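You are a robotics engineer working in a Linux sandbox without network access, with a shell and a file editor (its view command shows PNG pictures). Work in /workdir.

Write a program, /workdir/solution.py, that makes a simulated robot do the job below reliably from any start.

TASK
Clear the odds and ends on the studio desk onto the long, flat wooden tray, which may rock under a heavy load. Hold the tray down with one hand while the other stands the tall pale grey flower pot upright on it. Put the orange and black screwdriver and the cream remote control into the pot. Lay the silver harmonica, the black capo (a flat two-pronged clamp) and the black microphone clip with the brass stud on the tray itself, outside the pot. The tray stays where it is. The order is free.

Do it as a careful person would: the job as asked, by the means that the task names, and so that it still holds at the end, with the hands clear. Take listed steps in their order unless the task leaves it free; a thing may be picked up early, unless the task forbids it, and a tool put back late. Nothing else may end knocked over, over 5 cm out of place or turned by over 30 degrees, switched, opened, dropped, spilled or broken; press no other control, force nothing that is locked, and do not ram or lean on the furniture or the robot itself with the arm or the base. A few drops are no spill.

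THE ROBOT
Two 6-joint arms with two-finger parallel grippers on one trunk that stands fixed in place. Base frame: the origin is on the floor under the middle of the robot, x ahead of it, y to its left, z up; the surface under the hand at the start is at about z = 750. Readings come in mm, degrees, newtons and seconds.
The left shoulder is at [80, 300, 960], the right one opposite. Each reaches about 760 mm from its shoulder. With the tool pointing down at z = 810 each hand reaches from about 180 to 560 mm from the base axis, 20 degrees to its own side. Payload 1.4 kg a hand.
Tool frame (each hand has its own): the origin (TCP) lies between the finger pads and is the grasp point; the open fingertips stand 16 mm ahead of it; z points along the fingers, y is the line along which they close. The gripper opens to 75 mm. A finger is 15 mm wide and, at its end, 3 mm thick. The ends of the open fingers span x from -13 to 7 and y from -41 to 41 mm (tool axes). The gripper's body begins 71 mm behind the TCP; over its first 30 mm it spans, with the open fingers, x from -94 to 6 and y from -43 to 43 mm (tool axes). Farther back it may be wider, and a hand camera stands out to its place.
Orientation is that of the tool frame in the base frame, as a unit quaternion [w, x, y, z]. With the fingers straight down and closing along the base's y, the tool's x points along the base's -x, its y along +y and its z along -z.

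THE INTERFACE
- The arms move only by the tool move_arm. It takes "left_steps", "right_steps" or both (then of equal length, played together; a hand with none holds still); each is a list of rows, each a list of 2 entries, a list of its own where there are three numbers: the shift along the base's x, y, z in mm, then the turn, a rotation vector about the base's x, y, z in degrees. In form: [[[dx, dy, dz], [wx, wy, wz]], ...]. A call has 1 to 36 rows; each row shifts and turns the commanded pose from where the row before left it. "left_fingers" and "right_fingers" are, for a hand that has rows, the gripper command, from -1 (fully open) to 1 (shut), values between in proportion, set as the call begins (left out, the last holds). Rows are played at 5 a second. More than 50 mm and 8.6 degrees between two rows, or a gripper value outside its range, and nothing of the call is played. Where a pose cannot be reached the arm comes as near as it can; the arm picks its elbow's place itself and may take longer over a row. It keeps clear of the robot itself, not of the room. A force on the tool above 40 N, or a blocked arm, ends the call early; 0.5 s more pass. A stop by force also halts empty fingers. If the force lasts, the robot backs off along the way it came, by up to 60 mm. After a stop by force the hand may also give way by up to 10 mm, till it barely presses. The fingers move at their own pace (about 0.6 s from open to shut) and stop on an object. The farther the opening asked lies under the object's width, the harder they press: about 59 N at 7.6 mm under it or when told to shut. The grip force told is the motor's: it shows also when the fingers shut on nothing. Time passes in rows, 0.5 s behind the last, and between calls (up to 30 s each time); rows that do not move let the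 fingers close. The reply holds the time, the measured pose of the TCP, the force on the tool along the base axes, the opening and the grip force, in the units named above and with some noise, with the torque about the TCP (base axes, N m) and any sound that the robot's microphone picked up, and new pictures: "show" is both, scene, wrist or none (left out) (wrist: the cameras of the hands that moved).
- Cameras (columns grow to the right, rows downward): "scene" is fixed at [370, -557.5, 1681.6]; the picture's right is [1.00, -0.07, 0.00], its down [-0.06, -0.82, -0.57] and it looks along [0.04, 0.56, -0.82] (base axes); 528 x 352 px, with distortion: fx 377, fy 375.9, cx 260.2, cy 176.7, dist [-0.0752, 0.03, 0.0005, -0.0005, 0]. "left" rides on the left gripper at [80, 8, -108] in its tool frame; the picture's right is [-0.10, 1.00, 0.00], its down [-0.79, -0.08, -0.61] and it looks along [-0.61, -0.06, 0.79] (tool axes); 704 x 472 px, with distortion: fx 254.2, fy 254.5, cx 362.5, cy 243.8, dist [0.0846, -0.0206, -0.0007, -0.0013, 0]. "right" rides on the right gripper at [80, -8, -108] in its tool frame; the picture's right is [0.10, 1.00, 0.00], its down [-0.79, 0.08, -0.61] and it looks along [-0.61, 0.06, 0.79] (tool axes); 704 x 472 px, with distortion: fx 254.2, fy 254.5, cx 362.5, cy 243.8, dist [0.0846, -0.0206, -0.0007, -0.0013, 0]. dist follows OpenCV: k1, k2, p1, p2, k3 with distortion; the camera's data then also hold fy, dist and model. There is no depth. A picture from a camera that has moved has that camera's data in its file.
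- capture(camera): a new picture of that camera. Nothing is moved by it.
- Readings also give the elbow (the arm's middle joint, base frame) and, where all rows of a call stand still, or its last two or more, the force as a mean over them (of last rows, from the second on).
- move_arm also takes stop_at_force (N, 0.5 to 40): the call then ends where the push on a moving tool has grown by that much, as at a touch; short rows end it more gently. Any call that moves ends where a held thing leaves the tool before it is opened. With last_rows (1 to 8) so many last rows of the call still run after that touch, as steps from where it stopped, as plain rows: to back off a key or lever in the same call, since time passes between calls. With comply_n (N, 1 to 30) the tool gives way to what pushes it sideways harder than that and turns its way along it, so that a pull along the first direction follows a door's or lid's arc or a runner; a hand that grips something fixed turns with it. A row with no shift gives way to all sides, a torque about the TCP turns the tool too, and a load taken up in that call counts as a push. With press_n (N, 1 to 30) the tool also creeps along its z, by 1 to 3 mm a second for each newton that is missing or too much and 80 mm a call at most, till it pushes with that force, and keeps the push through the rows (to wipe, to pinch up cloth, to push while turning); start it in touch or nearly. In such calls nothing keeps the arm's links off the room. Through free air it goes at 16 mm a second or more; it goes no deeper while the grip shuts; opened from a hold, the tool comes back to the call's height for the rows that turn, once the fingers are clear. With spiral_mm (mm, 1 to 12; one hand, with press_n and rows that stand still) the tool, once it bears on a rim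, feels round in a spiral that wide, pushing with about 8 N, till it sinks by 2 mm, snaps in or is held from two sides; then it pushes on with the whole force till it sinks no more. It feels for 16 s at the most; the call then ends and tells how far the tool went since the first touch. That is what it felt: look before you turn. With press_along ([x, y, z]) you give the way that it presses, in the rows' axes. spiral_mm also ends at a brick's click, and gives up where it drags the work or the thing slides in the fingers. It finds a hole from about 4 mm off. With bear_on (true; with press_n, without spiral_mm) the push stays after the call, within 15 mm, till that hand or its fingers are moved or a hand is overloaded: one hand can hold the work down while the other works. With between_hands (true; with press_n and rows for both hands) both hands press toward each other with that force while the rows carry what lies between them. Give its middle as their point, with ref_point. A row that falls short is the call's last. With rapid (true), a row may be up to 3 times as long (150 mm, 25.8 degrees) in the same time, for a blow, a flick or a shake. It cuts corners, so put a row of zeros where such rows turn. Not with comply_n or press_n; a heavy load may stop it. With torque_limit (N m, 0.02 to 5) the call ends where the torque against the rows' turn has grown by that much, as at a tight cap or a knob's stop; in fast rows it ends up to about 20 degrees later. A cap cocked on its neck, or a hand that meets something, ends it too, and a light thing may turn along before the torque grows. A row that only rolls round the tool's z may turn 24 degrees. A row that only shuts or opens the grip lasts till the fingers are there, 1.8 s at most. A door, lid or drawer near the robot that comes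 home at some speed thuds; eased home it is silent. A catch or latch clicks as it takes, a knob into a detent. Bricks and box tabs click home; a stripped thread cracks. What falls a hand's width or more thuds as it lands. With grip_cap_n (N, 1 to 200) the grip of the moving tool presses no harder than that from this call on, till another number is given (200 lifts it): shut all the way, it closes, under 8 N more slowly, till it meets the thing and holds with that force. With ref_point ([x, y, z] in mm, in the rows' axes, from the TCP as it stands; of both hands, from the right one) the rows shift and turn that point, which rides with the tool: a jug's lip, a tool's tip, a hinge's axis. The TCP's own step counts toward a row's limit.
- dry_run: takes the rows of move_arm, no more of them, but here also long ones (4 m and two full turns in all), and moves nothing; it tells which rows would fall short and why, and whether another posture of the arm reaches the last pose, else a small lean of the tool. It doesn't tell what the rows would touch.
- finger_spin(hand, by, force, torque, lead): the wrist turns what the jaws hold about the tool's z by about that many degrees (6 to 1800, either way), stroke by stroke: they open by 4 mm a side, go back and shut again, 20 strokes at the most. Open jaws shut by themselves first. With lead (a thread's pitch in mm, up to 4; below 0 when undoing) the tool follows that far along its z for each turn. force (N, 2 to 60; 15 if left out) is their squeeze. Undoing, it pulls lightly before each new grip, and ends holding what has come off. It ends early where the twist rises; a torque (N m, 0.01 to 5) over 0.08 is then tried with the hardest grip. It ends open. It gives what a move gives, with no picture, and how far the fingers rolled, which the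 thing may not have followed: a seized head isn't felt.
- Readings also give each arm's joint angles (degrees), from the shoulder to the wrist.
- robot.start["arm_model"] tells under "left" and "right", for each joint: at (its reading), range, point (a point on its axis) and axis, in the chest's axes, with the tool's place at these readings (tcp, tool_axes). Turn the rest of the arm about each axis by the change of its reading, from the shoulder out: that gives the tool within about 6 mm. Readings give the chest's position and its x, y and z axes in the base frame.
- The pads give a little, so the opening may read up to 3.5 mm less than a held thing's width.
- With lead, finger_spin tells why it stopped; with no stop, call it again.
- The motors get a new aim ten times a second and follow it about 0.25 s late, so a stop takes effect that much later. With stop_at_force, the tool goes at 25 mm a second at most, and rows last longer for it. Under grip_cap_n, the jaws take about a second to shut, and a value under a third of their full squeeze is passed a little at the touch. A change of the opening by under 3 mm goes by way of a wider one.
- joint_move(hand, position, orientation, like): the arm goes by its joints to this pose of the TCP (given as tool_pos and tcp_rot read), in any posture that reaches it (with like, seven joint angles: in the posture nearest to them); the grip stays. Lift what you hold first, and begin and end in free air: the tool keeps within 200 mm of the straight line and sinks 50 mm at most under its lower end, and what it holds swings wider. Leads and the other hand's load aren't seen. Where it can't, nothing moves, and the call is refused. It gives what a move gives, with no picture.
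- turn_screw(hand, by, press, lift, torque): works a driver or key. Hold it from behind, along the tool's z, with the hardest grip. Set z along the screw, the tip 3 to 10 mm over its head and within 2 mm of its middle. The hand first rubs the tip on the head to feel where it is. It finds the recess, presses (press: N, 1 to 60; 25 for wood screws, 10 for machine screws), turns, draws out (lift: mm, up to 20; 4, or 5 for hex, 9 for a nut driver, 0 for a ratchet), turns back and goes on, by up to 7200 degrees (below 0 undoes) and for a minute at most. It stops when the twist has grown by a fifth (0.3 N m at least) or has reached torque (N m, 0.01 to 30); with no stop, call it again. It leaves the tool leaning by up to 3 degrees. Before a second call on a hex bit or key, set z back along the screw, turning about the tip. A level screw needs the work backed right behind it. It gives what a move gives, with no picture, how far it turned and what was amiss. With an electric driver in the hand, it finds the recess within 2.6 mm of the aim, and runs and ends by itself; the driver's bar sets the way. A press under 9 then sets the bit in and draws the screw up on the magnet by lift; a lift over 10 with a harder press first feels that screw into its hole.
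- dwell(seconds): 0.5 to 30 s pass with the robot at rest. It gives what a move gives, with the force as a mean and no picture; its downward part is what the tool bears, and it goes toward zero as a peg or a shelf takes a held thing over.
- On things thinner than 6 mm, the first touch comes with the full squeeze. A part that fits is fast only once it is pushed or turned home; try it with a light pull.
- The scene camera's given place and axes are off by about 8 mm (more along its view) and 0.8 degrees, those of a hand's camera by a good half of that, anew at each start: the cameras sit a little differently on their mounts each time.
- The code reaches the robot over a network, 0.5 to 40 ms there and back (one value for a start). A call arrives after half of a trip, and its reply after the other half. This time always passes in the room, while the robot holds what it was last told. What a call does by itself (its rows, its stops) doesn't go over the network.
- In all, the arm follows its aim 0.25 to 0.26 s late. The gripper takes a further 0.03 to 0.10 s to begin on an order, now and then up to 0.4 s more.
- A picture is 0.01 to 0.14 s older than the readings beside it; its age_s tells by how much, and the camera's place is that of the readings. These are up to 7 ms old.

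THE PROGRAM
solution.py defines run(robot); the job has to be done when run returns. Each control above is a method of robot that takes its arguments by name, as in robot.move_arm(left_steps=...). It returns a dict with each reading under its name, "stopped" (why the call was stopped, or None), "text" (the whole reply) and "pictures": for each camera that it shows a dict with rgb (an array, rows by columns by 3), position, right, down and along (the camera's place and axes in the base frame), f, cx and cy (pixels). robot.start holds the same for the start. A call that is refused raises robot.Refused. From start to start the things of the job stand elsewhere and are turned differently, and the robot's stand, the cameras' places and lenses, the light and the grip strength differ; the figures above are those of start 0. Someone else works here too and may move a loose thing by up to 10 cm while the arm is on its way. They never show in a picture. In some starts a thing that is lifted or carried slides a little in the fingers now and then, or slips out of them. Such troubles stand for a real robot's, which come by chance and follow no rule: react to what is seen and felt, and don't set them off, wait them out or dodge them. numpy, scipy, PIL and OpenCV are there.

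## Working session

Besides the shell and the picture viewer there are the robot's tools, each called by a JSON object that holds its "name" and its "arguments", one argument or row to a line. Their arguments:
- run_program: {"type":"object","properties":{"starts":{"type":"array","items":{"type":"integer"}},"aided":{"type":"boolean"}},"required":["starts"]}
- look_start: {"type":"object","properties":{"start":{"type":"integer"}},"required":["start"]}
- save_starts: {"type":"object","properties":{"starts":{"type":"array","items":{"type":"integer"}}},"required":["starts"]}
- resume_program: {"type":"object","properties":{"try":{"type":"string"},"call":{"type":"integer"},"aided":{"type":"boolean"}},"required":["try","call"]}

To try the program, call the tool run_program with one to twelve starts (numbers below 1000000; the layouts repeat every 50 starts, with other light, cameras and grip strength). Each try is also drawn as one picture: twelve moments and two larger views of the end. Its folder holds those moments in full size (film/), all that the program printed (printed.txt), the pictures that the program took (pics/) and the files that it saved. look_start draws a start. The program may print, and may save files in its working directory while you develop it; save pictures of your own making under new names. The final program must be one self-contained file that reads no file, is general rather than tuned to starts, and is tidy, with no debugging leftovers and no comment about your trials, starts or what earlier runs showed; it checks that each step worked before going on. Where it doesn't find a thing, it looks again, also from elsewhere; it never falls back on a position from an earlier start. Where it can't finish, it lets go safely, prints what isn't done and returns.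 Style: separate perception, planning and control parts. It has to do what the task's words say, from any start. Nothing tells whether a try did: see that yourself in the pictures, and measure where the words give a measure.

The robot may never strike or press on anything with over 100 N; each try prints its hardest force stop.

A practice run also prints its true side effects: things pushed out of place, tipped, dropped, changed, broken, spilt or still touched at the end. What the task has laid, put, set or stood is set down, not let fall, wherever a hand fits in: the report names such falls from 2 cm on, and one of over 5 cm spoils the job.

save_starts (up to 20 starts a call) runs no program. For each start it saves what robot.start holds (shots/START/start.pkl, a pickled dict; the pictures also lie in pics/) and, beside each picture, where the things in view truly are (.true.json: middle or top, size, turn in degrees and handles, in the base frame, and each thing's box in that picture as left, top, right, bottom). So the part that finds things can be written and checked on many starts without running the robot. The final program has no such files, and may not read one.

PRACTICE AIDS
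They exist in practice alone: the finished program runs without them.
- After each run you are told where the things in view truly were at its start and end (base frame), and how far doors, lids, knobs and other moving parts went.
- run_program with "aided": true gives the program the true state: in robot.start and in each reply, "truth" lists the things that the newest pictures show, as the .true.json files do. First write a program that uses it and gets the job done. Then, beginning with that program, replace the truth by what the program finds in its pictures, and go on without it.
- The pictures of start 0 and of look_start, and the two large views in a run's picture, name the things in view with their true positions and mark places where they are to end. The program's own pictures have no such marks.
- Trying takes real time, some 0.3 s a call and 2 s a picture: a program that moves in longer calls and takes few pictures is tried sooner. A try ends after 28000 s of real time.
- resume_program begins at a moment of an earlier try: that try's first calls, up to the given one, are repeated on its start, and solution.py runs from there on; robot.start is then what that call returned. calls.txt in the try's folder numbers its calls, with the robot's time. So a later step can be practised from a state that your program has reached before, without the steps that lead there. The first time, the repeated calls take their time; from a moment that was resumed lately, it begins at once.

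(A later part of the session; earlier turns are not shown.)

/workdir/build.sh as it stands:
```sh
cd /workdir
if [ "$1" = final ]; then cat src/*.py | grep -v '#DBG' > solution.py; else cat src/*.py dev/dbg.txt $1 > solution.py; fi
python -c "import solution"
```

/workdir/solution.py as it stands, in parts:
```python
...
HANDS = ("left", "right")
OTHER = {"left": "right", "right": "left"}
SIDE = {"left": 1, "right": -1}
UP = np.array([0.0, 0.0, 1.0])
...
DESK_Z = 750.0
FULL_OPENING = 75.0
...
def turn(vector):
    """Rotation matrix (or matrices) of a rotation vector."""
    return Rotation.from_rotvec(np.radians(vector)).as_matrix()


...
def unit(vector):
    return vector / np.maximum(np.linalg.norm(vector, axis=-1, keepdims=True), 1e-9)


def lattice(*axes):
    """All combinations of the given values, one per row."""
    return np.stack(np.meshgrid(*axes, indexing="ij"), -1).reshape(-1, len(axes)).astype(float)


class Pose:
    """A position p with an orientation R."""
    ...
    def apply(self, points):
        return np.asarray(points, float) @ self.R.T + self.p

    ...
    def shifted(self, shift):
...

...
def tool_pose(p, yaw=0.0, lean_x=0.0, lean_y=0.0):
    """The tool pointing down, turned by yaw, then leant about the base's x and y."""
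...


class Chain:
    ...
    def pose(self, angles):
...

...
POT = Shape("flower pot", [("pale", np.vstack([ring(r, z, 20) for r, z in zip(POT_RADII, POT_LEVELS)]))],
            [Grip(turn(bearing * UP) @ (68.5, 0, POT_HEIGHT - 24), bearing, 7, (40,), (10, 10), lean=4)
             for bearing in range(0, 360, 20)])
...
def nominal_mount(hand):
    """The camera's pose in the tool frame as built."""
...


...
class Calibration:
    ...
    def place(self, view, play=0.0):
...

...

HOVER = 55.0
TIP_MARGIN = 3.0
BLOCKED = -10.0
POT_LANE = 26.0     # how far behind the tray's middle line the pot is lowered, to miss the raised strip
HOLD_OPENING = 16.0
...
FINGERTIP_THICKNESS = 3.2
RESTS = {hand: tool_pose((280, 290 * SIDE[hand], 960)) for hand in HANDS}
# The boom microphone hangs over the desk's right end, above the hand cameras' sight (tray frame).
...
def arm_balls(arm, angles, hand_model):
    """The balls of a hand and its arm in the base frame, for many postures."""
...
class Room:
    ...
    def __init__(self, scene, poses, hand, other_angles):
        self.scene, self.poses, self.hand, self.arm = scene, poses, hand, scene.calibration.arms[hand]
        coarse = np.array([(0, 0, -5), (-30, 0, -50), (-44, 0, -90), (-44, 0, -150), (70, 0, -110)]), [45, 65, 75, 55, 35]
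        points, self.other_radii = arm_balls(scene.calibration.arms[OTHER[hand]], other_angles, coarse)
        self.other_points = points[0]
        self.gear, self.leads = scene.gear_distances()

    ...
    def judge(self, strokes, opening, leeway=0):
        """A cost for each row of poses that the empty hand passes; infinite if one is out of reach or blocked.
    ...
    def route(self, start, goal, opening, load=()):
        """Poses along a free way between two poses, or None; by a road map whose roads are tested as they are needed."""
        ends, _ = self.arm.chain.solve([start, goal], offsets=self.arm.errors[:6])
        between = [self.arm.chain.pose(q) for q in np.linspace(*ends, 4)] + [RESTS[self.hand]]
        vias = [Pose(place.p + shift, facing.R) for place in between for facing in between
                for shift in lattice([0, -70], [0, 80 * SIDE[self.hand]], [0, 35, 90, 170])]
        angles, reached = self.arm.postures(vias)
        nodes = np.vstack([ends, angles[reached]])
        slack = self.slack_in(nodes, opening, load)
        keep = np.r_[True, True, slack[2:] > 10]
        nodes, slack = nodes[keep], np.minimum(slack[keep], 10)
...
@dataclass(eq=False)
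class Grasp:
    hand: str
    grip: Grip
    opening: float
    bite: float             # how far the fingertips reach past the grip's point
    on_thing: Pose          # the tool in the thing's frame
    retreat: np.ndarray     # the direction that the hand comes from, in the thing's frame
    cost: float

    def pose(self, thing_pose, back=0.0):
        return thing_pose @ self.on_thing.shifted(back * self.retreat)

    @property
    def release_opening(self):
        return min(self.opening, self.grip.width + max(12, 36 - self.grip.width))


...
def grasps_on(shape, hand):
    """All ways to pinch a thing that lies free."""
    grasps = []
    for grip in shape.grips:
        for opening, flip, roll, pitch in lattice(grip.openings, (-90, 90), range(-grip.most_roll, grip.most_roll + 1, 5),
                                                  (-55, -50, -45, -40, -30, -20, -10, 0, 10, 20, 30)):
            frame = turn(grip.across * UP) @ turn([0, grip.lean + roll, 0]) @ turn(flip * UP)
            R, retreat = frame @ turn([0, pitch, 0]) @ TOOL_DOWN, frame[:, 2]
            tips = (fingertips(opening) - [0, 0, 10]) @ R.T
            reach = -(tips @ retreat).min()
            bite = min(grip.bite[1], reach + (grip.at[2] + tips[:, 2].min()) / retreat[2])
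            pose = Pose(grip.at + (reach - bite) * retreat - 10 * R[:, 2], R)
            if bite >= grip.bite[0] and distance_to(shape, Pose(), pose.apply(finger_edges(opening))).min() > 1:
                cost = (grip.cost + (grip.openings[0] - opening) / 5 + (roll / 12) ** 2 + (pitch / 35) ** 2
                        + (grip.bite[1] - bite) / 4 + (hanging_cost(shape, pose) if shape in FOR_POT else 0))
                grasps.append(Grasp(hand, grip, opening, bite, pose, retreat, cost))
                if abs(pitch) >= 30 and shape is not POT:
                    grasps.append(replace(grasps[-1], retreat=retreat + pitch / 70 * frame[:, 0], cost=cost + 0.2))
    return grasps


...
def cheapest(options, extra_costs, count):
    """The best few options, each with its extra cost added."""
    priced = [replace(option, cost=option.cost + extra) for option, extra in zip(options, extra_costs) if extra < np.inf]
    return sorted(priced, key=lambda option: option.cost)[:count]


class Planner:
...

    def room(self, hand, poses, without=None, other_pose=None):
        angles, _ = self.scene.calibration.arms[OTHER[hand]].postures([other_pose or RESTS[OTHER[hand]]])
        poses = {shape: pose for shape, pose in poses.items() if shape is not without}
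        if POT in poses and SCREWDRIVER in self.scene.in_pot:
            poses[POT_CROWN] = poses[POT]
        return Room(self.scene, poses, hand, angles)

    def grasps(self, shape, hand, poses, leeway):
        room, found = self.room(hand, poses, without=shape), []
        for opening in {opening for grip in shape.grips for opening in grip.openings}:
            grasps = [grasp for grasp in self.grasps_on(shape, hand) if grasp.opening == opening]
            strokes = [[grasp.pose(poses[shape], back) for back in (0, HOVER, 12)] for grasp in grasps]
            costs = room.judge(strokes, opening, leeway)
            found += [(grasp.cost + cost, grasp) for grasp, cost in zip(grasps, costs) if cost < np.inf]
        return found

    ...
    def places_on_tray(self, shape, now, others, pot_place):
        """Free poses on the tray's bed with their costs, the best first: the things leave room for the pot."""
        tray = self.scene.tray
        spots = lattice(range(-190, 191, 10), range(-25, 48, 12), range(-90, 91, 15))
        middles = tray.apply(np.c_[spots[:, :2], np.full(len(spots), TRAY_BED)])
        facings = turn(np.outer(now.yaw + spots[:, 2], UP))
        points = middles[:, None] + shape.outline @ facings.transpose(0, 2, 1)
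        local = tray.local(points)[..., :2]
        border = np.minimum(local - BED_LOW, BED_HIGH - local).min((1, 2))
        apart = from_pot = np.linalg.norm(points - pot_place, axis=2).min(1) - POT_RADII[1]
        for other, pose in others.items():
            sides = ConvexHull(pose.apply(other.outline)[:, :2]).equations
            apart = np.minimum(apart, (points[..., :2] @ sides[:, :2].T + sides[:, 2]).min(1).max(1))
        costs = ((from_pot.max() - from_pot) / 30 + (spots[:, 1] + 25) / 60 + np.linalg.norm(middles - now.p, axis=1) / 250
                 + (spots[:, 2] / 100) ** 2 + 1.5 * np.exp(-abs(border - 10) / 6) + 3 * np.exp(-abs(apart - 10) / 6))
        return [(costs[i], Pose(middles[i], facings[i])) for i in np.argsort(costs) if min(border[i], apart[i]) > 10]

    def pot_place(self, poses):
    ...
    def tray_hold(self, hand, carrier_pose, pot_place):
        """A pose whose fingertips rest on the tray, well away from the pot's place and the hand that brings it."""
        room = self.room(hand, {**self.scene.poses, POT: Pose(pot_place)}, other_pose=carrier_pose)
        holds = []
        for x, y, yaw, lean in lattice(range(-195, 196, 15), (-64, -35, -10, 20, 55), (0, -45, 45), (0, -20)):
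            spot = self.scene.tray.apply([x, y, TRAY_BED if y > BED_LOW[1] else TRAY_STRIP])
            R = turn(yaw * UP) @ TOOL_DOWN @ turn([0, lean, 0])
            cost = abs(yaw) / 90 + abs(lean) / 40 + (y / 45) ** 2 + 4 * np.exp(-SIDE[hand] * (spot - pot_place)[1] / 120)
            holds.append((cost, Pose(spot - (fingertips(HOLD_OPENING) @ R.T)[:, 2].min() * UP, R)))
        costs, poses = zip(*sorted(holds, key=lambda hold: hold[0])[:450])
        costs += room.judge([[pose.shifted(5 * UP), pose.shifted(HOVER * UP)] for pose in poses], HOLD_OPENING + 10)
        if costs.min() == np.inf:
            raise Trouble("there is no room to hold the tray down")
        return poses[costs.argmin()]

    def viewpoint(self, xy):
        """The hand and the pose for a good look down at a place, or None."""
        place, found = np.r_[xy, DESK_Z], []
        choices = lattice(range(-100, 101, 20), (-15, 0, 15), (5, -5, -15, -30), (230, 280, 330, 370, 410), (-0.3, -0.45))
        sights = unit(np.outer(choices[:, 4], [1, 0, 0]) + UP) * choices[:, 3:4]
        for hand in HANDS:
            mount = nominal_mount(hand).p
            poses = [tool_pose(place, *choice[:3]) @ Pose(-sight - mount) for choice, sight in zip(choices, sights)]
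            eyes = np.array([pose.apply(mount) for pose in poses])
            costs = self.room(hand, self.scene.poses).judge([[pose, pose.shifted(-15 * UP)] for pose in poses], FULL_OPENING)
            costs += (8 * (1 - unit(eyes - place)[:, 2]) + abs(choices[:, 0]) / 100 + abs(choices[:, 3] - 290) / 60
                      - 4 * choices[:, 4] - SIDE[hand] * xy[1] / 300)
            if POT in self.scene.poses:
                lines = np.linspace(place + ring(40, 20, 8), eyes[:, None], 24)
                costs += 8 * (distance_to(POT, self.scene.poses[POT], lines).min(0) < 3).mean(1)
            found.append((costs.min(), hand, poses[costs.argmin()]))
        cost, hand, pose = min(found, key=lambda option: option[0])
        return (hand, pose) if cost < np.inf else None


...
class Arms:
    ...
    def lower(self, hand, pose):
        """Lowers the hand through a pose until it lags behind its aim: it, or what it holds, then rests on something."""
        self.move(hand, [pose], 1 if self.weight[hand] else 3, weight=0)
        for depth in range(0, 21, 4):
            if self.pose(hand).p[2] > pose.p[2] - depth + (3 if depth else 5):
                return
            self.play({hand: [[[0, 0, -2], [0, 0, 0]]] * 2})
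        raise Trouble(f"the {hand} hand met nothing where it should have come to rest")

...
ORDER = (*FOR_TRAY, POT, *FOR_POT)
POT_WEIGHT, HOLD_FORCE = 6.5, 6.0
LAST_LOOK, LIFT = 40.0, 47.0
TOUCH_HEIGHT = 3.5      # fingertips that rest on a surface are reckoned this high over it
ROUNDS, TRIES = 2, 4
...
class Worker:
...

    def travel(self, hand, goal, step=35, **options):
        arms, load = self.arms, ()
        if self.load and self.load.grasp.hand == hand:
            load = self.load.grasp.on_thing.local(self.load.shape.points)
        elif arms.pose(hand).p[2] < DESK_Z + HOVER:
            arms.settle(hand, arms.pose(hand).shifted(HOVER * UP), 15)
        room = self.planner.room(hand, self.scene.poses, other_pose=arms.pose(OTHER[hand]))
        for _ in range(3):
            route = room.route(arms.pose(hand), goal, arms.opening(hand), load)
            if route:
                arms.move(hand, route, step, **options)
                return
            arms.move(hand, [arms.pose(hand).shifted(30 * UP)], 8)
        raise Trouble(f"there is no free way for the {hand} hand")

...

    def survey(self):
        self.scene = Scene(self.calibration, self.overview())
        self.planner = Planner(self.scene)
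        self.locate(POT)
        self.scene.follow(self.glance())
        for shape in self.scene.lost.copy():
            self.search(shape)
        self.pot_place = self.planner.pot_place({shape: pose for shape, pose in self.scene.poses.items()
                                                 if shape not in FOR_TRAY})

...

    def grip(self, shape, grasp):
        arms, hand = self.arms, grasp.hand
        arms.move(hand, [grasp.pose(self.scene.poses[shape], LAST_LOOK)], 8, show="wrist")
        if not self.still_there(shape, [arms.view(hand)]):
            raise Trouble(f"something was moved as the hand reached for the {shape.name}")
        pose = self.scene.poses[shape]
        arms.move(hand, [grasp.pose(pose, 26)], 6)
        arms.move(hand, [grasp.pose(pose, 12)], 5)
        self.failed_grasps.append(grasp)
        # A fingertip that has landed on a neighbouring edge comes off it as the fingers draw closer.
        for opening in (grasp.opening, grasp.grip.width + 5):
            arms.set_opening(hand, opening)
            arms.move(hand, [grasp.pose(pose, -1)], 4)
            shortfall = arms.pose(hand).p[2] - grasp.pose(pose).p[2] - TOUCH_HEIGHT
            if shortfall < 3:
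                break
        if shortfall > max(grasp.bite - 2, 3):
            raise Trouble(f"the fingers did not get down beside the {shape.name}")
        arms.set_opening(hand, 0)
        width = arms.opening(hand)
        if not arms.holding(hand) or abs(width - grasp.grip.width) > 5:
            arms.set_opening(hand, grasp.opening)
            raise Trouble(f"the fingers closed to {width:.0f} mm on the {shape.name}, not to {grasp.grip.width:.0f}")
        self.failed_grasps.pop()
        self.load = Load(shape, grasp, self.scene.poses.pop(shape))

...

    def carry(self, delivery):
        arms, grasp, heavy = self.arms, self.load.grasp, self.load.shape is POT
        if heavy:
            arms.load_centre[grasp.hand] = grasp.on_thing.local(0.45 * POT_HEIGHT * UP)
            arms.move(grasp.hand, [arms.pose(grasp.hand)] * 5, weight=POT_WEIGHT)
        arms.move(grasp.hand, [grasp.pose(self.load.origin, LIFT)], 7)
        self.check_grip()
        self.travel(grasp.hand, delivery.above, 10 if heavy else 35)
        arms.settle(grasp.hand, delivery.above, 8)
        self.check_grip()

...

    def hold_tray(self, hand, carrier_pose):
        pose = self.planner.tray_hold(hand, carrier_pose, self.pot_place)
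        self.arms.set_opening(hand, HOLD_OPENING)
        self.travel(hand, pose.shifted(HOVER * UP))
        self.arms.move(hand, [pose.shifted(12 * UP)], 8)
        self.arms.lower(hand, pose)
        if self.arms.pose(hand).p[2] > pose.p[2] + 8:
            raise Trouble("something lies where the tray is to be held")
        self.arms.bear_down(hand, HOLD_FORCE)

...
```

```bash
cd /workdir && python - <<'E'
from dev.ed import sub
sub('d','''        coarse = np.array([(0, 0, -5), (-30, 0, -50), (-44, 0, -90), (-44, 0, -150), (70, 0, -110)]), [45, 65, 75, 55, 35]
        points, self.other_radii = arm_balls(scene.calibration.arms[OTHER[hand]], other_angles, coarse)
''','''        points, self.other_radii = arm_balls(scene.calibration.arms[OTHER[hand]], other_angles, COARSE_HAND)
''',
'''HOVER = 55.0
TIP_MARGIN = 3.0
BLOCKED = -10.0
''','''HOVER = 55.0        # how far short of a grasp the hand stops to look
TIP_MARGIN = 3.0    # how far the fingertips keep from what they are not to touch
BLOCKED = -10.0     # the slack of a pose that cannot be taken
''',
'''RESTS = {hand''','''COARSE_HAND = (np.array([(0, 0, -5), (-30, 0, -50), (-44, 0, -90), (-44, 0, -150), (70, 0, -110)]),
               [45, 65, 75, 55, 35])
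RESTS = {hand''',
'''        """Poses along a free way between two poses, or None; by a road map whose roads are tested as they are needed."""
''','''        """Poses along a free way between two poses, or None; from a road map whose roads are tested on demand."""
''',
('        for opening, flip, roll, pitch in lattice(','            frame = turn(grip.across'),
'''        rolls, pitches = range(-grip.most_roll, grip.most_roll + 1, 5), (-55, -50, -45, *range(-40, 31, 10))
        for opening, flip, roll, pitch in lattice(grip.openings, (-90, 90), rolls, pitches):
''',
'''    priced = [replace(option, cost=option.cost + extra) for option, extra in zip(options, extra_costs) if extra < np.inf]
''','''    priced = [replace(option, cost=option.cost + extra)
              for option, extra in zip(options, extra_costs) if extra < np.inf]
''',
('        costs = ((from_pot.max()','        return [(costs[i], Pose'),
'''        costs = ((from_pot.max() - from_pot) / 30 + (spots[:, 1] + 25) / 60
                 + np.linalg.norm(middles - now.p, axis=1) / 250 + (spots[:, 2] / 100) ** 2
                 + 1.5 * np.exp(-abs(border - 10) / 6) + 3 * np.exp(-abs(apart - 10) / 6))
''',
'''            cost = abs(yaw) / 90 + abs(lean) / 40 + (y / 45) ** 2 + 4 * np.exp(-SIDE[hand] * (spot - pot_place)[1] / 120)
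''','''            aside = SIDE[hand] * (spot - pot_place)[1]
            cost = abs(yaw) / 90 + abs(lean) / 40 + (y / 45) ** 2 + 4 * np.exp(-aside / 120)
''',
('        place, found = np.r_[xy, DESK_Z], []','            if POT in self.scene.poses:'),
'''        place, found = np.r_[xy, DESK_Z], []
        choices = lattice(range(-100, 101, 20), (-15, 0, 15), (5, -5, -15, -30),
                          (230, 280, 330, 370, 410), (-0.3, -0.45))
        angles, distances, slants = choices[:, :3], choices[:, 3], choices[:, 4]
        sights = unit(np.outer(slants, [1, 0, 0]) + UP) * distances[:, None]
        for hand in HANDS:
            mount, room = nominal_mount(hand).p, self.room(hand, self.scene.poses)
            poses = [tool_pose(place, *facing) @ Pose(-sight - mount) for facing, sight in zip(angles, sights)]
            eyes = np.array([pose.apply(mount) for pose in poses])
            costs = room.judge([[pose, pose.shifted(-15 * UP)] for pose in poses], FULL_OPENING)
            costs += (8 * (1 - unit(eyes - place)[:, 2]) + abs(angles[:, 0]) / 100 + abs(distances - 290) / 60
                      - 4 * slants - SIDE[hand] * xy[1] / 300)
''',
'''    def room(self, hand, poses, without=None, other_pose=None):
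''','''    def room(self, hand, poses, without=None, other_pose=None):
        """The free space for a hand, while the other one is at rest or at a given pose."""
''',
'''    def grasps(self, shape, hand, poses, leeway):
''','''    def grasps(self, shape, hand, poses, leeway):
        """The grasps that a hand can get to, with their costs."""
''',
'''class Grasp:
''','''class Grasp:
    """A way for one hand to take a grip."""
''')
sub('e','''        """Lowers the hand through a pose until it lags behind its aim: it, or what it holds, then rests on something."""
''','''        """Lowers the hand through a pose until it lags behind its aim: it, or its load, then rests on something."""
''',
'''    def travel(self, hand, goal, step=35, **options):
''','''    def travel(self, hand, goal, step=35, **options):
        """Takes a hand, with what it holds, round everything to a pose."""
''',
'''    def survey(self):
''','''    def survey(self):
        """Measures the arms, and finds the tray, the things and the gear."""
''',
'''    def grip(self, shape, grasp):
''','''    def grip(self, shape, grasp):
        """Takes a last look, goes down and closes the fingers; the width between them must be the thing's."""
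''',
'''    def carry(self, delivery):
''','''    def carry(self, delivery):
        """Lifts the load and brings it over its place."""
''',
'''    def hold_tray(self, hand, carrier_pose):
''','''    def hold_tray(self, hand, carrier_pose):
        """Sets the fingertips on the tray and keeps pressing until that hand is moved again."""
''',
'''POT_WEIGHT, HOLD_FORCE = 6.5, 6.0
LAST_LOOK, LIFT = 40.0, 47.0
TOUCH_HEIGHT = 3.5      # fingertips''','''POT_WEIGHT, HOLD_FORCE = 6.5, 6.0   # N
LAST_LOOK, LIFT = 40.0, 47.0        # heights over a grasp
TOUCH_HEIGHT = 3.5                  # fingertips''')
E
sh build.sh final && awk 'length>120{print FILENAME":"FNR": "$0}' solution.py; python - <<'E'
import ast,re,collections
s=open('/workdir/solution.py').read();t=ast.parse(s)
c=collections.Counter(re.findall(r'\w+',s))
for n in ast.walk(t):
    for name in ([n.name] if isinstance(n,(ast.FunctionDef,ast.ClassDef)) else [n.id] if isinstance(n,ast.Name) else [n.arg] if isinstance(n,ast.arg) else [n.attr] if isinstance(n,ast.Attribute) and isinstance(n.ctx,ast.Store) else []):
        if c[name]==1: print('once',name,n.lineno)
E
grep -n -i -E "note\(|dbg|peek|truth|log\(" solution.py; sh build.sh
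```

```text
once Exception 32
once __matmul__ 60
once __post_init__ 293
once dict 819
173:        red, green, blue = cv2.split(np.log(cv2.GaussianBlur(self.rgb.astype(np.float32), (0, 0), 0.7) + 8))
875:    return posed(best), shown * shares[0] * np.exp(np.average(np.log(shares[1:]), weights=seen[1:] ** 0.5))
```

{"name": "run_program", "arguments": {
  "starts": [32,34,35,27],
  "aided": true
}}

```text
start 32: the program ran to its end; ended at 374 s after 158 calls; force stops 0; side effects: none; picture: runs/023_start32/film.png
truly, at the start (base frame, mm): capo middle [574.0, -98.0, 756.0], turned -90.0 degrees; keyboard tray middle [450.0, -60.0, 757.0], turned -90.0 degrees; flower pot middle [620.0, -220.0, 843.0], turned -90.0 degrees; cross screwdriver middle [580.0, 50.0, 765.0], turned -90.0 degrees; remote control middle [376.0, -356.0, 755.0], turned -169.0 degrees; harmonica middle [401.0, 206.0, 760.0], turned -13.0 degrees; microphone clip middle [563.0, 212.0, 765.0], turned 62.0 degrees; fourth a mini keyboard key middle [426.0, 307.0, 767.0], turned to -0.0 degrees (shut 0.0, open 3.0); fourth b mini keyboard key middle [429.0, 288.0, 767.0], turned to -0.0 degrees (shut 0.0, open 3.0); fourth a sharp mini keyboard key middle [448.0, 297.0, 773.0], turned to -0.0 degrees (shut 0.0, open 3.0); fourth g mini keyboard key middle [426.0, 325.0, 767.0], turned to -0.0 degrees (shut 0.0, open 3.0); fourth g sharp mini keyboard key middle [449.0, 315.0, 773.0], turned to -0.0 degrees (shut 0.0, open 3.0); fifth c mini keyboard key middle [431.0, 270.0, 767.0], turned to -0.0 degrees (shut 0.0, open 3.0); fourth f sharp mini keyboard key middle [450.0, 333.0, 773.0], turned to -0.0 degrees (shut 0.0, open 3.0); fourth f mini keyboard key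 middle [431.0, 344.0, 767.0], turned to -0.0 degrees (shut 0.0, open 3.0); fourth e mini keyboard key middle [431.0, 359.0, 767.0], turned to -0.0 degrees (shut 0.0, open 3.0)
truly, at the end (base frame, mm): capo middle [450.0, -219.0, 764.0], turned -89.0 degrees; keyboard tray middle [451.0, -60.0, 757.0], turned -90.0 degrees; flower pot middle [465.0, -99.0, 851.0], turned -82.0 degrees; cross screwdriver middle [467.0, -95.0, 854.0], turned 156.0 degrees; harmonica middle [466.0, 119.0, 768.0], turned 2.0 degrees; microphone clip middle [449.0, 52.0, 773.0], turned 92.0 degrees; fourth a mini keyboard key middle [426.0, 307.0, 767.0], turned to -0.0 degrees (shut 0.0, open 3.0); fourth b mini keyboard key middle [429.0, 288.0, 767.0], turned to -0.0 degrees (shut 0.0, open 3.0); fifth c mini keyboard key middle [431.0, 270.0, 767.0], turned to -0.0 degrees (shut 0.0, open 3.0); fourth g mini keyboard key middle [426.0, 325.0, 767.0], turned to -0.0 degrees (shut 0.0, open 3.0); fourth f mini keyboard key middle [431.0, 344.0, 767.0], turned to -0.0 degrees (shut 0.0, open 3.0); fourth a sharp mini keyboard key middle [448.0, 297.0, 773.0], turned to -0.0 degrees (shut 0.0, open 3.0); fourth g sharp mini keyboard key middle [449.0, 315.0, 773.0], turned to -0.0 degrees (shut 0.0, open 3.0); fourth e mini keyboard key middle [431.0, 359.0, 767.0], turned to -0.0 degrees (shut 0.0, open 3.0); fourth f sharp mini keyboard key middle [450.0, 333.0, 773.0], turned to -0.0 degrees (shut 0.0, open 3.0); fourth d mini keyboard key middle [428.0, 379.0, 767.0], turned to -0.0 degrees (shut 0.0, open 3.0)
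truly, parts that move: fourth a mini keyboard key turns from 0 (shut) to 3 (open) degrees: -0 at the start, -0 to -0 on the way, -0 at the end; fourth b mini keyboard key turns from 0 (shut) to 3 (open) degrees: -0 at the start, -0 to -0 on the way, -0 at the end; fourth a sharp mini keyboard key turns from 0 (shut) to 3 (open) degrees: -0 at the start, -0 to -0 on the way, -0 at the end; fourth g mini keyboard key turns from 0 (shut) to 3 (open) degrees: -0 at the start, -0 to -0 on the way, -0 at the end; fourth g sharp mini keyboard key turns from 0 (shut) to 3 (open) degrees: -0 at the start, -0 to -0 on the way, -0 at the end; fifth c mini keyboard key turns from 0 (shut) to 3 (open) degrees: -0 at the start, -0 to -0 on the way, -0 at the end; fourth f sharp mini keyboard key turns from 0 (shut) to 3 (open) degrees: -0 at the start, -0 to -0 on the way, -0 at the end; fourth f mini keyboard key turns from 0 (shut) to 3 (open) degrees: -0 at the start, -0 to -0 on the way, -0 at the end
Everything is on the tray.

start 34: the program ran to its end; ended at 377 s after 153 calls; force stops 0; side effects: none; picture: runs/023_start34/film.png
truly, at the start (base frame, mm): capo middle [524.0, -48.0, 756.0], turned -90.0 degrees; keyboard tray middle [400.0, -10.0, 757.0], turned -90.0 degrees; flower pot middle [570.0, -170.0, 843.0], turned -90.0 degrees; cross screwdriver middle [533.0, 127.0, 765.0], turned 93.0 degrees; remote control middle [331.0, -305.0, 755.0], turned -168.0 degrees; harmonica middle [354.0, 251.0, 760.0], turned 10.0 degrees; microphone clip middle [450.0, 252.0, 765.0], turned -90.0 degrees; stop key middle [421.0, -323.0, 779.0], slid to -0.0 (shut 0.0, open 3.0); fifth c mini keyboard key middle [381.0, 320.0, 767.0], turned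 to -0.0 degrees (shut 0.0, open 3.0); play key middle [421.0, -351.0, 779.0], slid to -0.0 (shut 0.0, open 3.0); fourth a sharp mini keyboard key middle [398.0, 347.0, 773.0], turned to -0.0 degrees (shut 0.0, open 3.0); fourth b mini keyboard key middle [379.0, 338.0, 767.0], turned to -0.0 degrees (shut 0.0, open 3.0); fourth g sharp mini keyboard key middle [399.0, 365.0, 773.0], turned to -0.0 degrees (shut 0.0, open 3.0); fourth a mini keyboard key middle [376.0, 357.0, 767.0], turned to -0.0 degrees (shut 0.0, open 3.0); solo key middle [472.0, -323.0, 779.0], slid to -0.0 (shut 0.0, open 3.0); record key middle [421.0, -379.0, 779.0], slid to -0.0 (shut 0.0, open 3.0)
truly, at the end (base frame, mm): capo middle [399.0, 33.0, 764.0], turned -87.0 degrees; keyboard tray middle [400.0, -10.0, 757.0], turned -90.0 degrees; flower pot middle [417.0, -102.0, 851.0], turned -91.0 degrees; cross screwdriver middle [417.0, -104.0, 862.0], turned -180.0 degrees; remote control middle [418.0, -100.0, 792.0], turned 98.0 degrees; harmonica middle [406.0, 171.0, 768.0], turned -5.0 degrees; microphone clip middle [403.0, 112.0, 773.0], turned -91.0 degrees; fifth c mini keyboard key middle [381.0, 320.0, 767.0], turned to -0.0 degrees (shut 0.0, open 3.0); fourth b mini keyboard key middle [379.0, 338.0, 767.0], turned to -0.0 degrees (shut 0.0, open 3.0); fourth a mini keyboard key middle [376.0, 357.0, 767.0], turned to -0.0 degrees (shut 0.0, open 3.0); fourth a sharp mini keyboard key middle [398.0, 347.0, 773.0], turned to -0.0 degrees (shut 0.0, open 3.0); fourth g mini keyboard key middle [376.0, 375.0, 767.0], turned to -0.0 degrees (shut 0.0, open 3.0); stop key middle [421.0, -323.0, 779.0], slid to -0.0 (shut 0.0, open 3.0); fourth g sharp mini keyboard key middle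 [399.0, 365.0, 773.0], turned to -0.0 degrees (shut 0.0, open 3.0); play key middle [421.0, -351.0, 779.0], slid to -0.0 (shut 0.0, open 3.0); fourth f sharp mini keyboard key middle [400.0, 383.0, 773.0], turned to -0.0 degrees (shut 0.0, open 3.0)
truly, parts that move: stop key slides from 0 (shut) to 3 (open) mm: -0 at the start, -0 to -0 on the way, -0 at the end; fifth c mini keyboard key turns from 0 (shut) to 3 (open) degrees: -0 at the start, -0 to -0 on the way, -0 at the end; play key slides from 0 (shut) to 3 (open) mm: -0 at the start, -0 to -0 on the way, -0 at the end; fourth a sharp mini keyboard key turns from 0 (shut) to 3 (open) degrees: -0 at the start, -0 to -0 on the way, -0 at the end; fourth b mini keyboard key turns from 0 (shut) to 3 (open) degrees: -0 at the start, -0 to -0 on the way, -0 at the end; fourth g sharp mini keyboard key turns from 0 (shut) to 3 (open) degrees: -0 at the start, -0 to -0 on the way, -0 at the end; fourth a mini keyboard key turns from 0 (shut) to 3 (open) degrees: -0 at the start, -0 to -0 on the way, -0 at the end; solo key slides from 0 (shut) to 3 (open) mm: -0 at the start, -0 to -0 on the way, -0 at the end
Everything is on the tray.

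start 35: the program ran to its end; ended at 417 s after 175 calls; force stops 0; side effects: none; picture: runs/023_start35/film.png
truly, at the start (base frame, mm): capo middle [524.0, -48.0, 756.0], turned -90.0 degrees; keyboard tray middle [400.0, -10.0, 757.0], turned -90.0 degrees; flower pot middle [570.0, -170.0, 843.0], turned -90.0 degrees; cross screwdriver middle [527.0, 132.0, 765.0], turned -84.0 degrees; remote control middle [339.0, -375.0, 755.0], turned 163.0 degrees; harmonica middle [335.0, 269.0, 760.0], turned -90.0 degrees; microphone clip middle [450.0, 252.0, 765.0], turned -90.0 degrees; stop key middle [421.0, -323.0, 779.0], slid to -0.0 (shut 0.0, open 3.0); play key middle [421.0, -351.0, 779.0], slid to -0.0 (shut 0.0, open 3.0); fifth c mini keyboard key middle [381.0, 320.0, 767.0], turned to -0.0 degrees (shut 0.0, open 3.0); fourth a sharp mini keyboard key middle [398.0, 347.0, 773.0], turned to -0.0 degrees (shut 0.0, open 3.0); fourth b mini keyboard key middle [379.0, 338.0, 767.0], turned to -0.0 degrees (shut 0.0, open 3.0); fourth g sharp mini keyboard key middle [399.0, 365.0, 773.0], turned to -0.0 degrees (shut 0.0, open 3.0); solo key middle [472.0, -323.0, 779.0], slid to -0.0 (shut 0.0, open 3.0); fourth a mini keyboard key middle [376.0, 357.0, 767.0], turned to -0.0 degrees (shut 0.0, open 3.0); record key middle [421.0, -379.0, 779.0], slid to -0.0 (shut 0.0, open 3.0)
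truly, at the end (base frame, mm): capo middle [405.0, -169.0, 764.0], turned -87.0 degrees; keyboard tray middle [400.0, -10.0, 757.0], turned -90.0 degrees; flower pot middle [416.0, -40.0, 851.0], turned -86.0 degrees; cross screwdriver middle [422.0, -41.0, 859.0], turned 177.0 degrees; harmonica middle [407.0, 168.0, 768.0], turned 0.0 degrees; microphone clip middle [399.0, 100.0, 773.0], turned -90.0 degrees; fifth c mini keyboard key middle [381.0, 320.0, 767.0], turned to -0.0 degrees (shut 0.0, open 3.0); fourth b mini keyboard key middle [379.0, 338.0, 767.0], turned to -0.0 degrees (shut 0.0, open 3.0); fourth a mini keyboard key middle [376.0, 357.0, 767.0], turned to -0.0 degrees (shut 0.0, open 3.0); fourth a sharp mini keyboard key middle [398.0, 347.0, 773.0], turned to -0.0 degrees (shut 0.0, open 3.0); stop key middle [421.0, -323.0, 779.0], slid to -0.0 (shut 0.0, open 3.0); fourth g mini keyboard key middle [376.0, 375.0, 767.0], turned to -0.0 degrees (shut 0.0, open 3.0); fourth g sharp mini keyboard key middle [399.0, 365.0, 773.0], turned to -0.0 degrees (shut 0.0, open 3.0); play key middle [421.0, -351.0, 779.0], slid to -0.0 (shut 0.0, open 3.0); fourth f mini keyboard key middle [381.0, 394.0, 767.0], turned to -0.0 degrees (shut 0.0, open 3.0); fourth f sharp mini keyboard key middle [400.0, 383.0, 773.0], turned to -0.0 degrees (shut 0.0, open 3.0)
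truly, parts that move: stop key slides from 0 (shut) to 3 (open) mm: -0 at the start, -0 to -0 on the way, -0 at the end; play key slides from 0 (shut) to 3 (open) mm: -0 at the start, -0 to -0 on the way, -0 at the end; fifth c mini keyboard key turns from 0 (shut) to 3 (open) degrees: -0 at the start, -0 to -0 on the way, -0 at the end; fourth a sharp mini keyboard key turns from 0 (shut) to 3 (open) degrees: -0 at the start, -0 to -0 on the way, -0 at the end; fourth b mini keyboard key turns from 0 (shut) to 3 (open) degrees: -0 at the start, -0 to -0 on the way, -0 at the end; fourth g sharp mini keyboard key turns from 0 (shut) to 3 (open) degrees: -0 at the start, -0 to -0 on the way, -0 at the end; solo key slides from 0 (shut) to 3 (open) mm: -0 at the start, -0 to -0 on the way, -0 at the end; fourth a mini keyboard key turns from 0 (shut) to 3 (open) degrees: -0 at the start, -0 to -0 on the way, -0 at the end
Trouble: a move was stopped in row 10 (left hand): the held thing left the tool.
Everything is on the tray.

start 27: the program ran to its end; ended at 377 s after 157 calls; force stops 0; side effects: none; picture: runs/023_start27/film.png
truly, at the start (base frame, mm): capo middle [574.0, -98.0, 756.0], turned -90.0 degrees; keyboard tray middle [450.0, -60.0, 757.0], turned -90.0 degrees; flower pot middle [620.0, -220.0, 843.0], turned -90.0 degrees; cross screwdriver middle [571.0, 62.0, 765.0], turned -84.0 degrees; remote control middle [386.0, -405.0, 755.0], turned 165.0 degrees; harmonica middle [404.0, 226.0, 760.0], turned -1.0 degrees; microphone clip middle [500.0, 202.0, 765.0], turned -90.0 degrees; fourth a mini keyboard key middle [426.0, 307.0, 767.0], turned to -0.0 degrees (shut 0.0, open 3.0); fourth b mini keyboard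 key middle [429.0, 288.0, 767.0], turned to -0.0 degrees (shut 0.0, open 3.0); fourth a sharp mini keyboard key middle [448.0, 297.0, 773.0], turned to -0.0 degrees (shut 0.0, open 3.0); fourth g mini keyboard key middle [426.0, 325.0, 767.0], turned to -0.0 degrees (shut 0.0, open 3.0); fourth g sharp mini keyboard key middle [449.0, 315.0, 773.0], turned to -0.0 degrees (shut 0.0, open 3.0); fifth c mini keyboard key middle [431.0, 270.0, 767.0], turned to -0.0 degrees (shut 0.0, open 3.0); fourth f sharp mini keyboard key middle [450.0, 333.0, 773.0], turned to -0.0 degrees (shut 0.0, open 3.0); fourth f mini keyboard key middle [431.0, 344.0, 767.0], turned to -0.0 degrees (shut 0.0, open 3.0); fourth e mini keyboard key middle [431.0, 359.0, 767.0], turned to -0.0 degrees (shut 0.0, open 3.0)
truly, at the end (base frame, mm): capo middle [450.0, -219.0, 764.0], turned -89.0 degrees; keyboard tray middle [451.0, -60.0, 757.0], turned -90.0 degrees; flower pot middle [468.0, -104.0, 851.0], turned -89.0 degrees; cross screwdriver middle [492.0, -107.0, 863.0], turned 157.0 degrees; harmonica middle [454.0, 119.0, 768.0], turned -1.0 degrees; microphone clip middle [450.0, 52.0, 773.0], turned -91.0 degrees; fourth a mini keyboard key middle [426.0, 307.0, 767.0], turned to -0.0 degrees (shut 0.0, open 3.0); fourth b mini keyboard key middle [429.0, 288.0, 767.0], turned to -0.0 degrees (shut 0.0, open 3.0); fourth g mini keyboard key middle [426.0, 325.0, 767.0], turned to -0.0 degrees (shut 0.0, open 3.0); fifth c mini keyboard key middle [431.0, 270.0, 767.0], turned to -0.0 degrees (shut 0.0, open 3.0); fourth f mini keyboard key middle [431.0, 344.0, 767.0], turned to -0.0 degrees (shut 0.0, open 3.0); fourth a sharp mini keyboard key middle [448.0, 297.0, 773.0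], turned to -0.0 degrees (shut 0.0, open 3.0); fourth g sharp mini keyboard key middle [449.0, 315.0, 773.0], turned to -0.0 degrees (shut 0.0, open 3.0); fourth e mini keyboard key middle [431.0, 359.0, 767.0], turned to -0.0 degrees (shut 0.0, open 3.0); fourth f sharp mini keyboard key middle [450.0, 333.0, 773.0], turned to -0.0 degrees (shut 0.0, open 3.0); fourth d sharp mini keyboard key middle [451.0, 369.0, 773.0], turned to -0.0 degrees (shut 0.0, open 3.0)
truly, parts that move: fourth a mini keyboard key turns from 0 (shut) to 3 (open) degrees: -0 at the start, -0 to -0 on the way, -0 at the end; fourth b mini keyboard key turns from 0 (shut) to 3 (open) degrees: -0 at the start, -0 to -0 on the way, -0 at the end; fourth a sharp mini keyboard key turns from 0 (shut) to 3 (open) degrees: -0 at the start, -0 to -0 on the way, -0 at the end; fourth g mini keyboard key turns from 0 (shut) to 3 (open) degrees: -0 at the start, -0 to -0 on the way, -0 at the end; fourth g sharp mini keyboard key turns from 0 (shut) to 3 (open) degrees: -0 at the start, -0 to -0 on the way, -0 at the end; fifth c mini keyboard key turns from 0 (shut) to 3 (open) degrees: -0 at the start, -0 to -0 on the way, -0 at the end; fourth f sharp mini keyboard key turns from 0 (shut) to 3 (open) degrees: -0 at the start, -0 to -0 on the way, -0 at the end; fourth f mini keyboard key turns from 0 (shut) to 3 (open) degrees: -0 at the start, -0 to -0 on the way, -0 at the end
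Everything is on the tray.
```

```bash
cd /workdir && sh s.sh 023
```

```text
== 023_start27
 flow:.62 scre:.74 remo:.79 harm:.75 capo:.76 micr:.73 <pot place 30.0 50 [0, 5, 3]>
 harm c5.4 l4/48 z[.17 -.0 -.98] ->[-180 11 8.] harm:.71(6,2) harm:.67(10,3) PK[-8,0,1]t0 PK[-7,0,2]t1 harm:.80(4,2)
 micr c5.3 l1/73 z[-.0 -.17 -.98] ->[-110 -1 8.] micr:.92 micr:.90 micr:.91
 capo c7.7 r0/75 z[.64 .0 -.77] ->[160 -1 8.] capo:.81 capo:.83 capo:.82 <pot place 30.0 31 [0, 5, 3]>
 flow c.1 r9/40 z[.07 -.0 -1.0] ->[30 26 8.] flow:.79 flow:.82 PK[-3,-8,-5]t0 PK[-2,-7,-2]t-1 flow:.78
 remo c5.0 r0/54 z[.14 .48 -.87] ->[44 54 94.] remo:.00 remo:.01 <inpot 0.0000 0.0889>
 scre c3.7 l1/50 z[.01 -.17 -.98] ->[51 47 139.] scre:.96 scre:.97 <inpot 0.0344 0.1598> flow:.79 harm:.95 micr:.88 capo:.89
== 023_start32
 flow:.73 scre:.74 remo:.89 harm:.80 capo:.79 micr:.75 <pot place 30.0 42 [1, 11, 1]>
 harm c2.6 l0/48 z[.0 .0 -1.0] ->[-180 11 8.] harm:.92 harm:.91 harm:.91
 micr c5.4 l0/70 z[.15 -.08 -.98] ->[-110 -1 8.] micr:.92 micr:.91 PK[-2,1,-6]t1 PK[-2,2,-6]t0 micr:.93
 capo c9.2 r0/75 z[.64 .02 -.77] ->[160 -1 8.] capo:.86 capo:.88 capo:.94 <pot place 30.0 31 [1, 11, 1]>
 flow c.9 r8/40 z[.23 .45 -.86] ->[30 26 8.] flow:.81 flow:.81 flow:.87
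 remo c11.5 r1/54 z[.04 -.17 -.98] ->[38 23 9.] remo:.86
 remo c6.4 r0/54 z[.07 -.34 -.94] ->[38 30 88.] remo:.98 remo:.98 <inpot 0.0000 0.0805>
 scre c1.0 l0/54 z[.08 -.18 -.98] ->[44 44 122.] scre:.97 scre:.97 <#142 touch> PK[-19,7,4]t-17 <inpot 0.0715 0.1271> flow:.75 harm:.96 micr:.93 capo:.90
== 023_start34
 flow:.74 scre:.68 remo:.84 harm:.76 capo:.72 micr:.76 <pot place 30.0 57 [0, 11, 19]> <pot place 10.0 47 [0, 11, 20]> <pot place 60.0 77 [0, 11, 11]> <pot place 85.0 96 [0, 15, 6]> <pot place 110.0 94 [0, 24, 6]> <pot place 135.0 74 [0, 25, 6]> <pot place -50.0 33 [0, 11, 43]> <pot place -110.0 33 [1, 11, 59]>
 harm c3.2 l0/48 z[.0 .0 -1.0] ->[-180 11 8.] harm:.83(5,2) harm:.81(6,4) PK[-6,-2,1]t0 PK[-6,0,1]t1 harm:.87
 micr c5.2 l1/73 z[.0 .0 -1.0] ->[-120 -1 8.] micr:.96 micr:.96 micr:.72
 capo c9.7 l1/62 z[.09 -.5 -.86] ->[-40 -1 8.] capo:.96 capo:.97(-2,-4) capo:.94 <pot place 30.0 -28 []> <pot place 10.0 -48 []> <pot place 60.0 2 []> <pot place 85.0 27 [0, 15, 6]> <pot place 110.0 52 [0, 24, 6]> <pot place 135.0 74 [0, 25, 6]> <pot place -50.0 -36 []> <pot place -110.0 -57 []>
 flow c.3 r9/40 z[.07 .34 -.94] ->[85 26 8.] flow:.81 flow:.81 flow:.78(5,-4)
 remo c24.4 r1/54 z[-.04 .17 -.98] ->[96 41 126.] remo:.02 remo:.02 <inpot 0.0000 0.0616>
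 scre c5.7 l0/54 z[.1 -.17 -.98] ->[97 35 139.] scre:.90 scre:.90 <inpot 0.0710 0.1221> flow:.74 harm:.88 micr:.91(-4,0) capo:.91(-5,-0)
== 023_start35
 flow:.61 scre:.71 remo:.79 harm:.75 capo:.76 micr:.80 <pot place 30.0 65 [0, 5, 2]>
 harm c3.6 l0/48 z[.0 .0 -1.0] ->[-180 11 8.] harm:.93 harm:.93 harm:.91
 micr c5.3 l1/73 z[.0 .0 -1.0] ->[-110 -1 8.] micr:.95 micr:.92 micr:.94
 capo c7.5 l1/62 z[.07 -.64 -.76] ->[160 -1 8.] capo:.98 capo:.00(-1,-4) PK[3,6,-4]t0 capo:.92(-2,-6) <pot place 30.0 37 [0, 5, 2]>
 flow c.1 r9/40 z[.07 -.0 -1.0] ->[30 26 8.] flow:.84 flow:.83 PK[-2,-10,0]t0 flow:.87
 remo c4.6 r1/54 z[.16 .48 -.87] ->[30 33 82.] remo:.00 remo:.00 <inpot 0.0000 0.0758>
 scre c2.1 l0/54 z[.0 .0 -1.0] ->[30 39 127.] scre:.95 scre:.88 <#136 stopped in row 10 (left hand): the held thing left the tool; the comma> <TROUBLE a move was stopped in row 10 (left hand): the held thing left the tool> <search screwdriver> scre:.66t157
 scre c2.1 l0/54 z[.0 .0 -1.0] ->[30 39 127.] scre:.87t157 scre:.97t157 PK[1,0,-7]t157 <#157 touch> <#158 touch> PK[2,-1,-4]t23 <inpot 0.0820 0.1264> flow:.89 harm:.91 micr:.92 capo:.89
```

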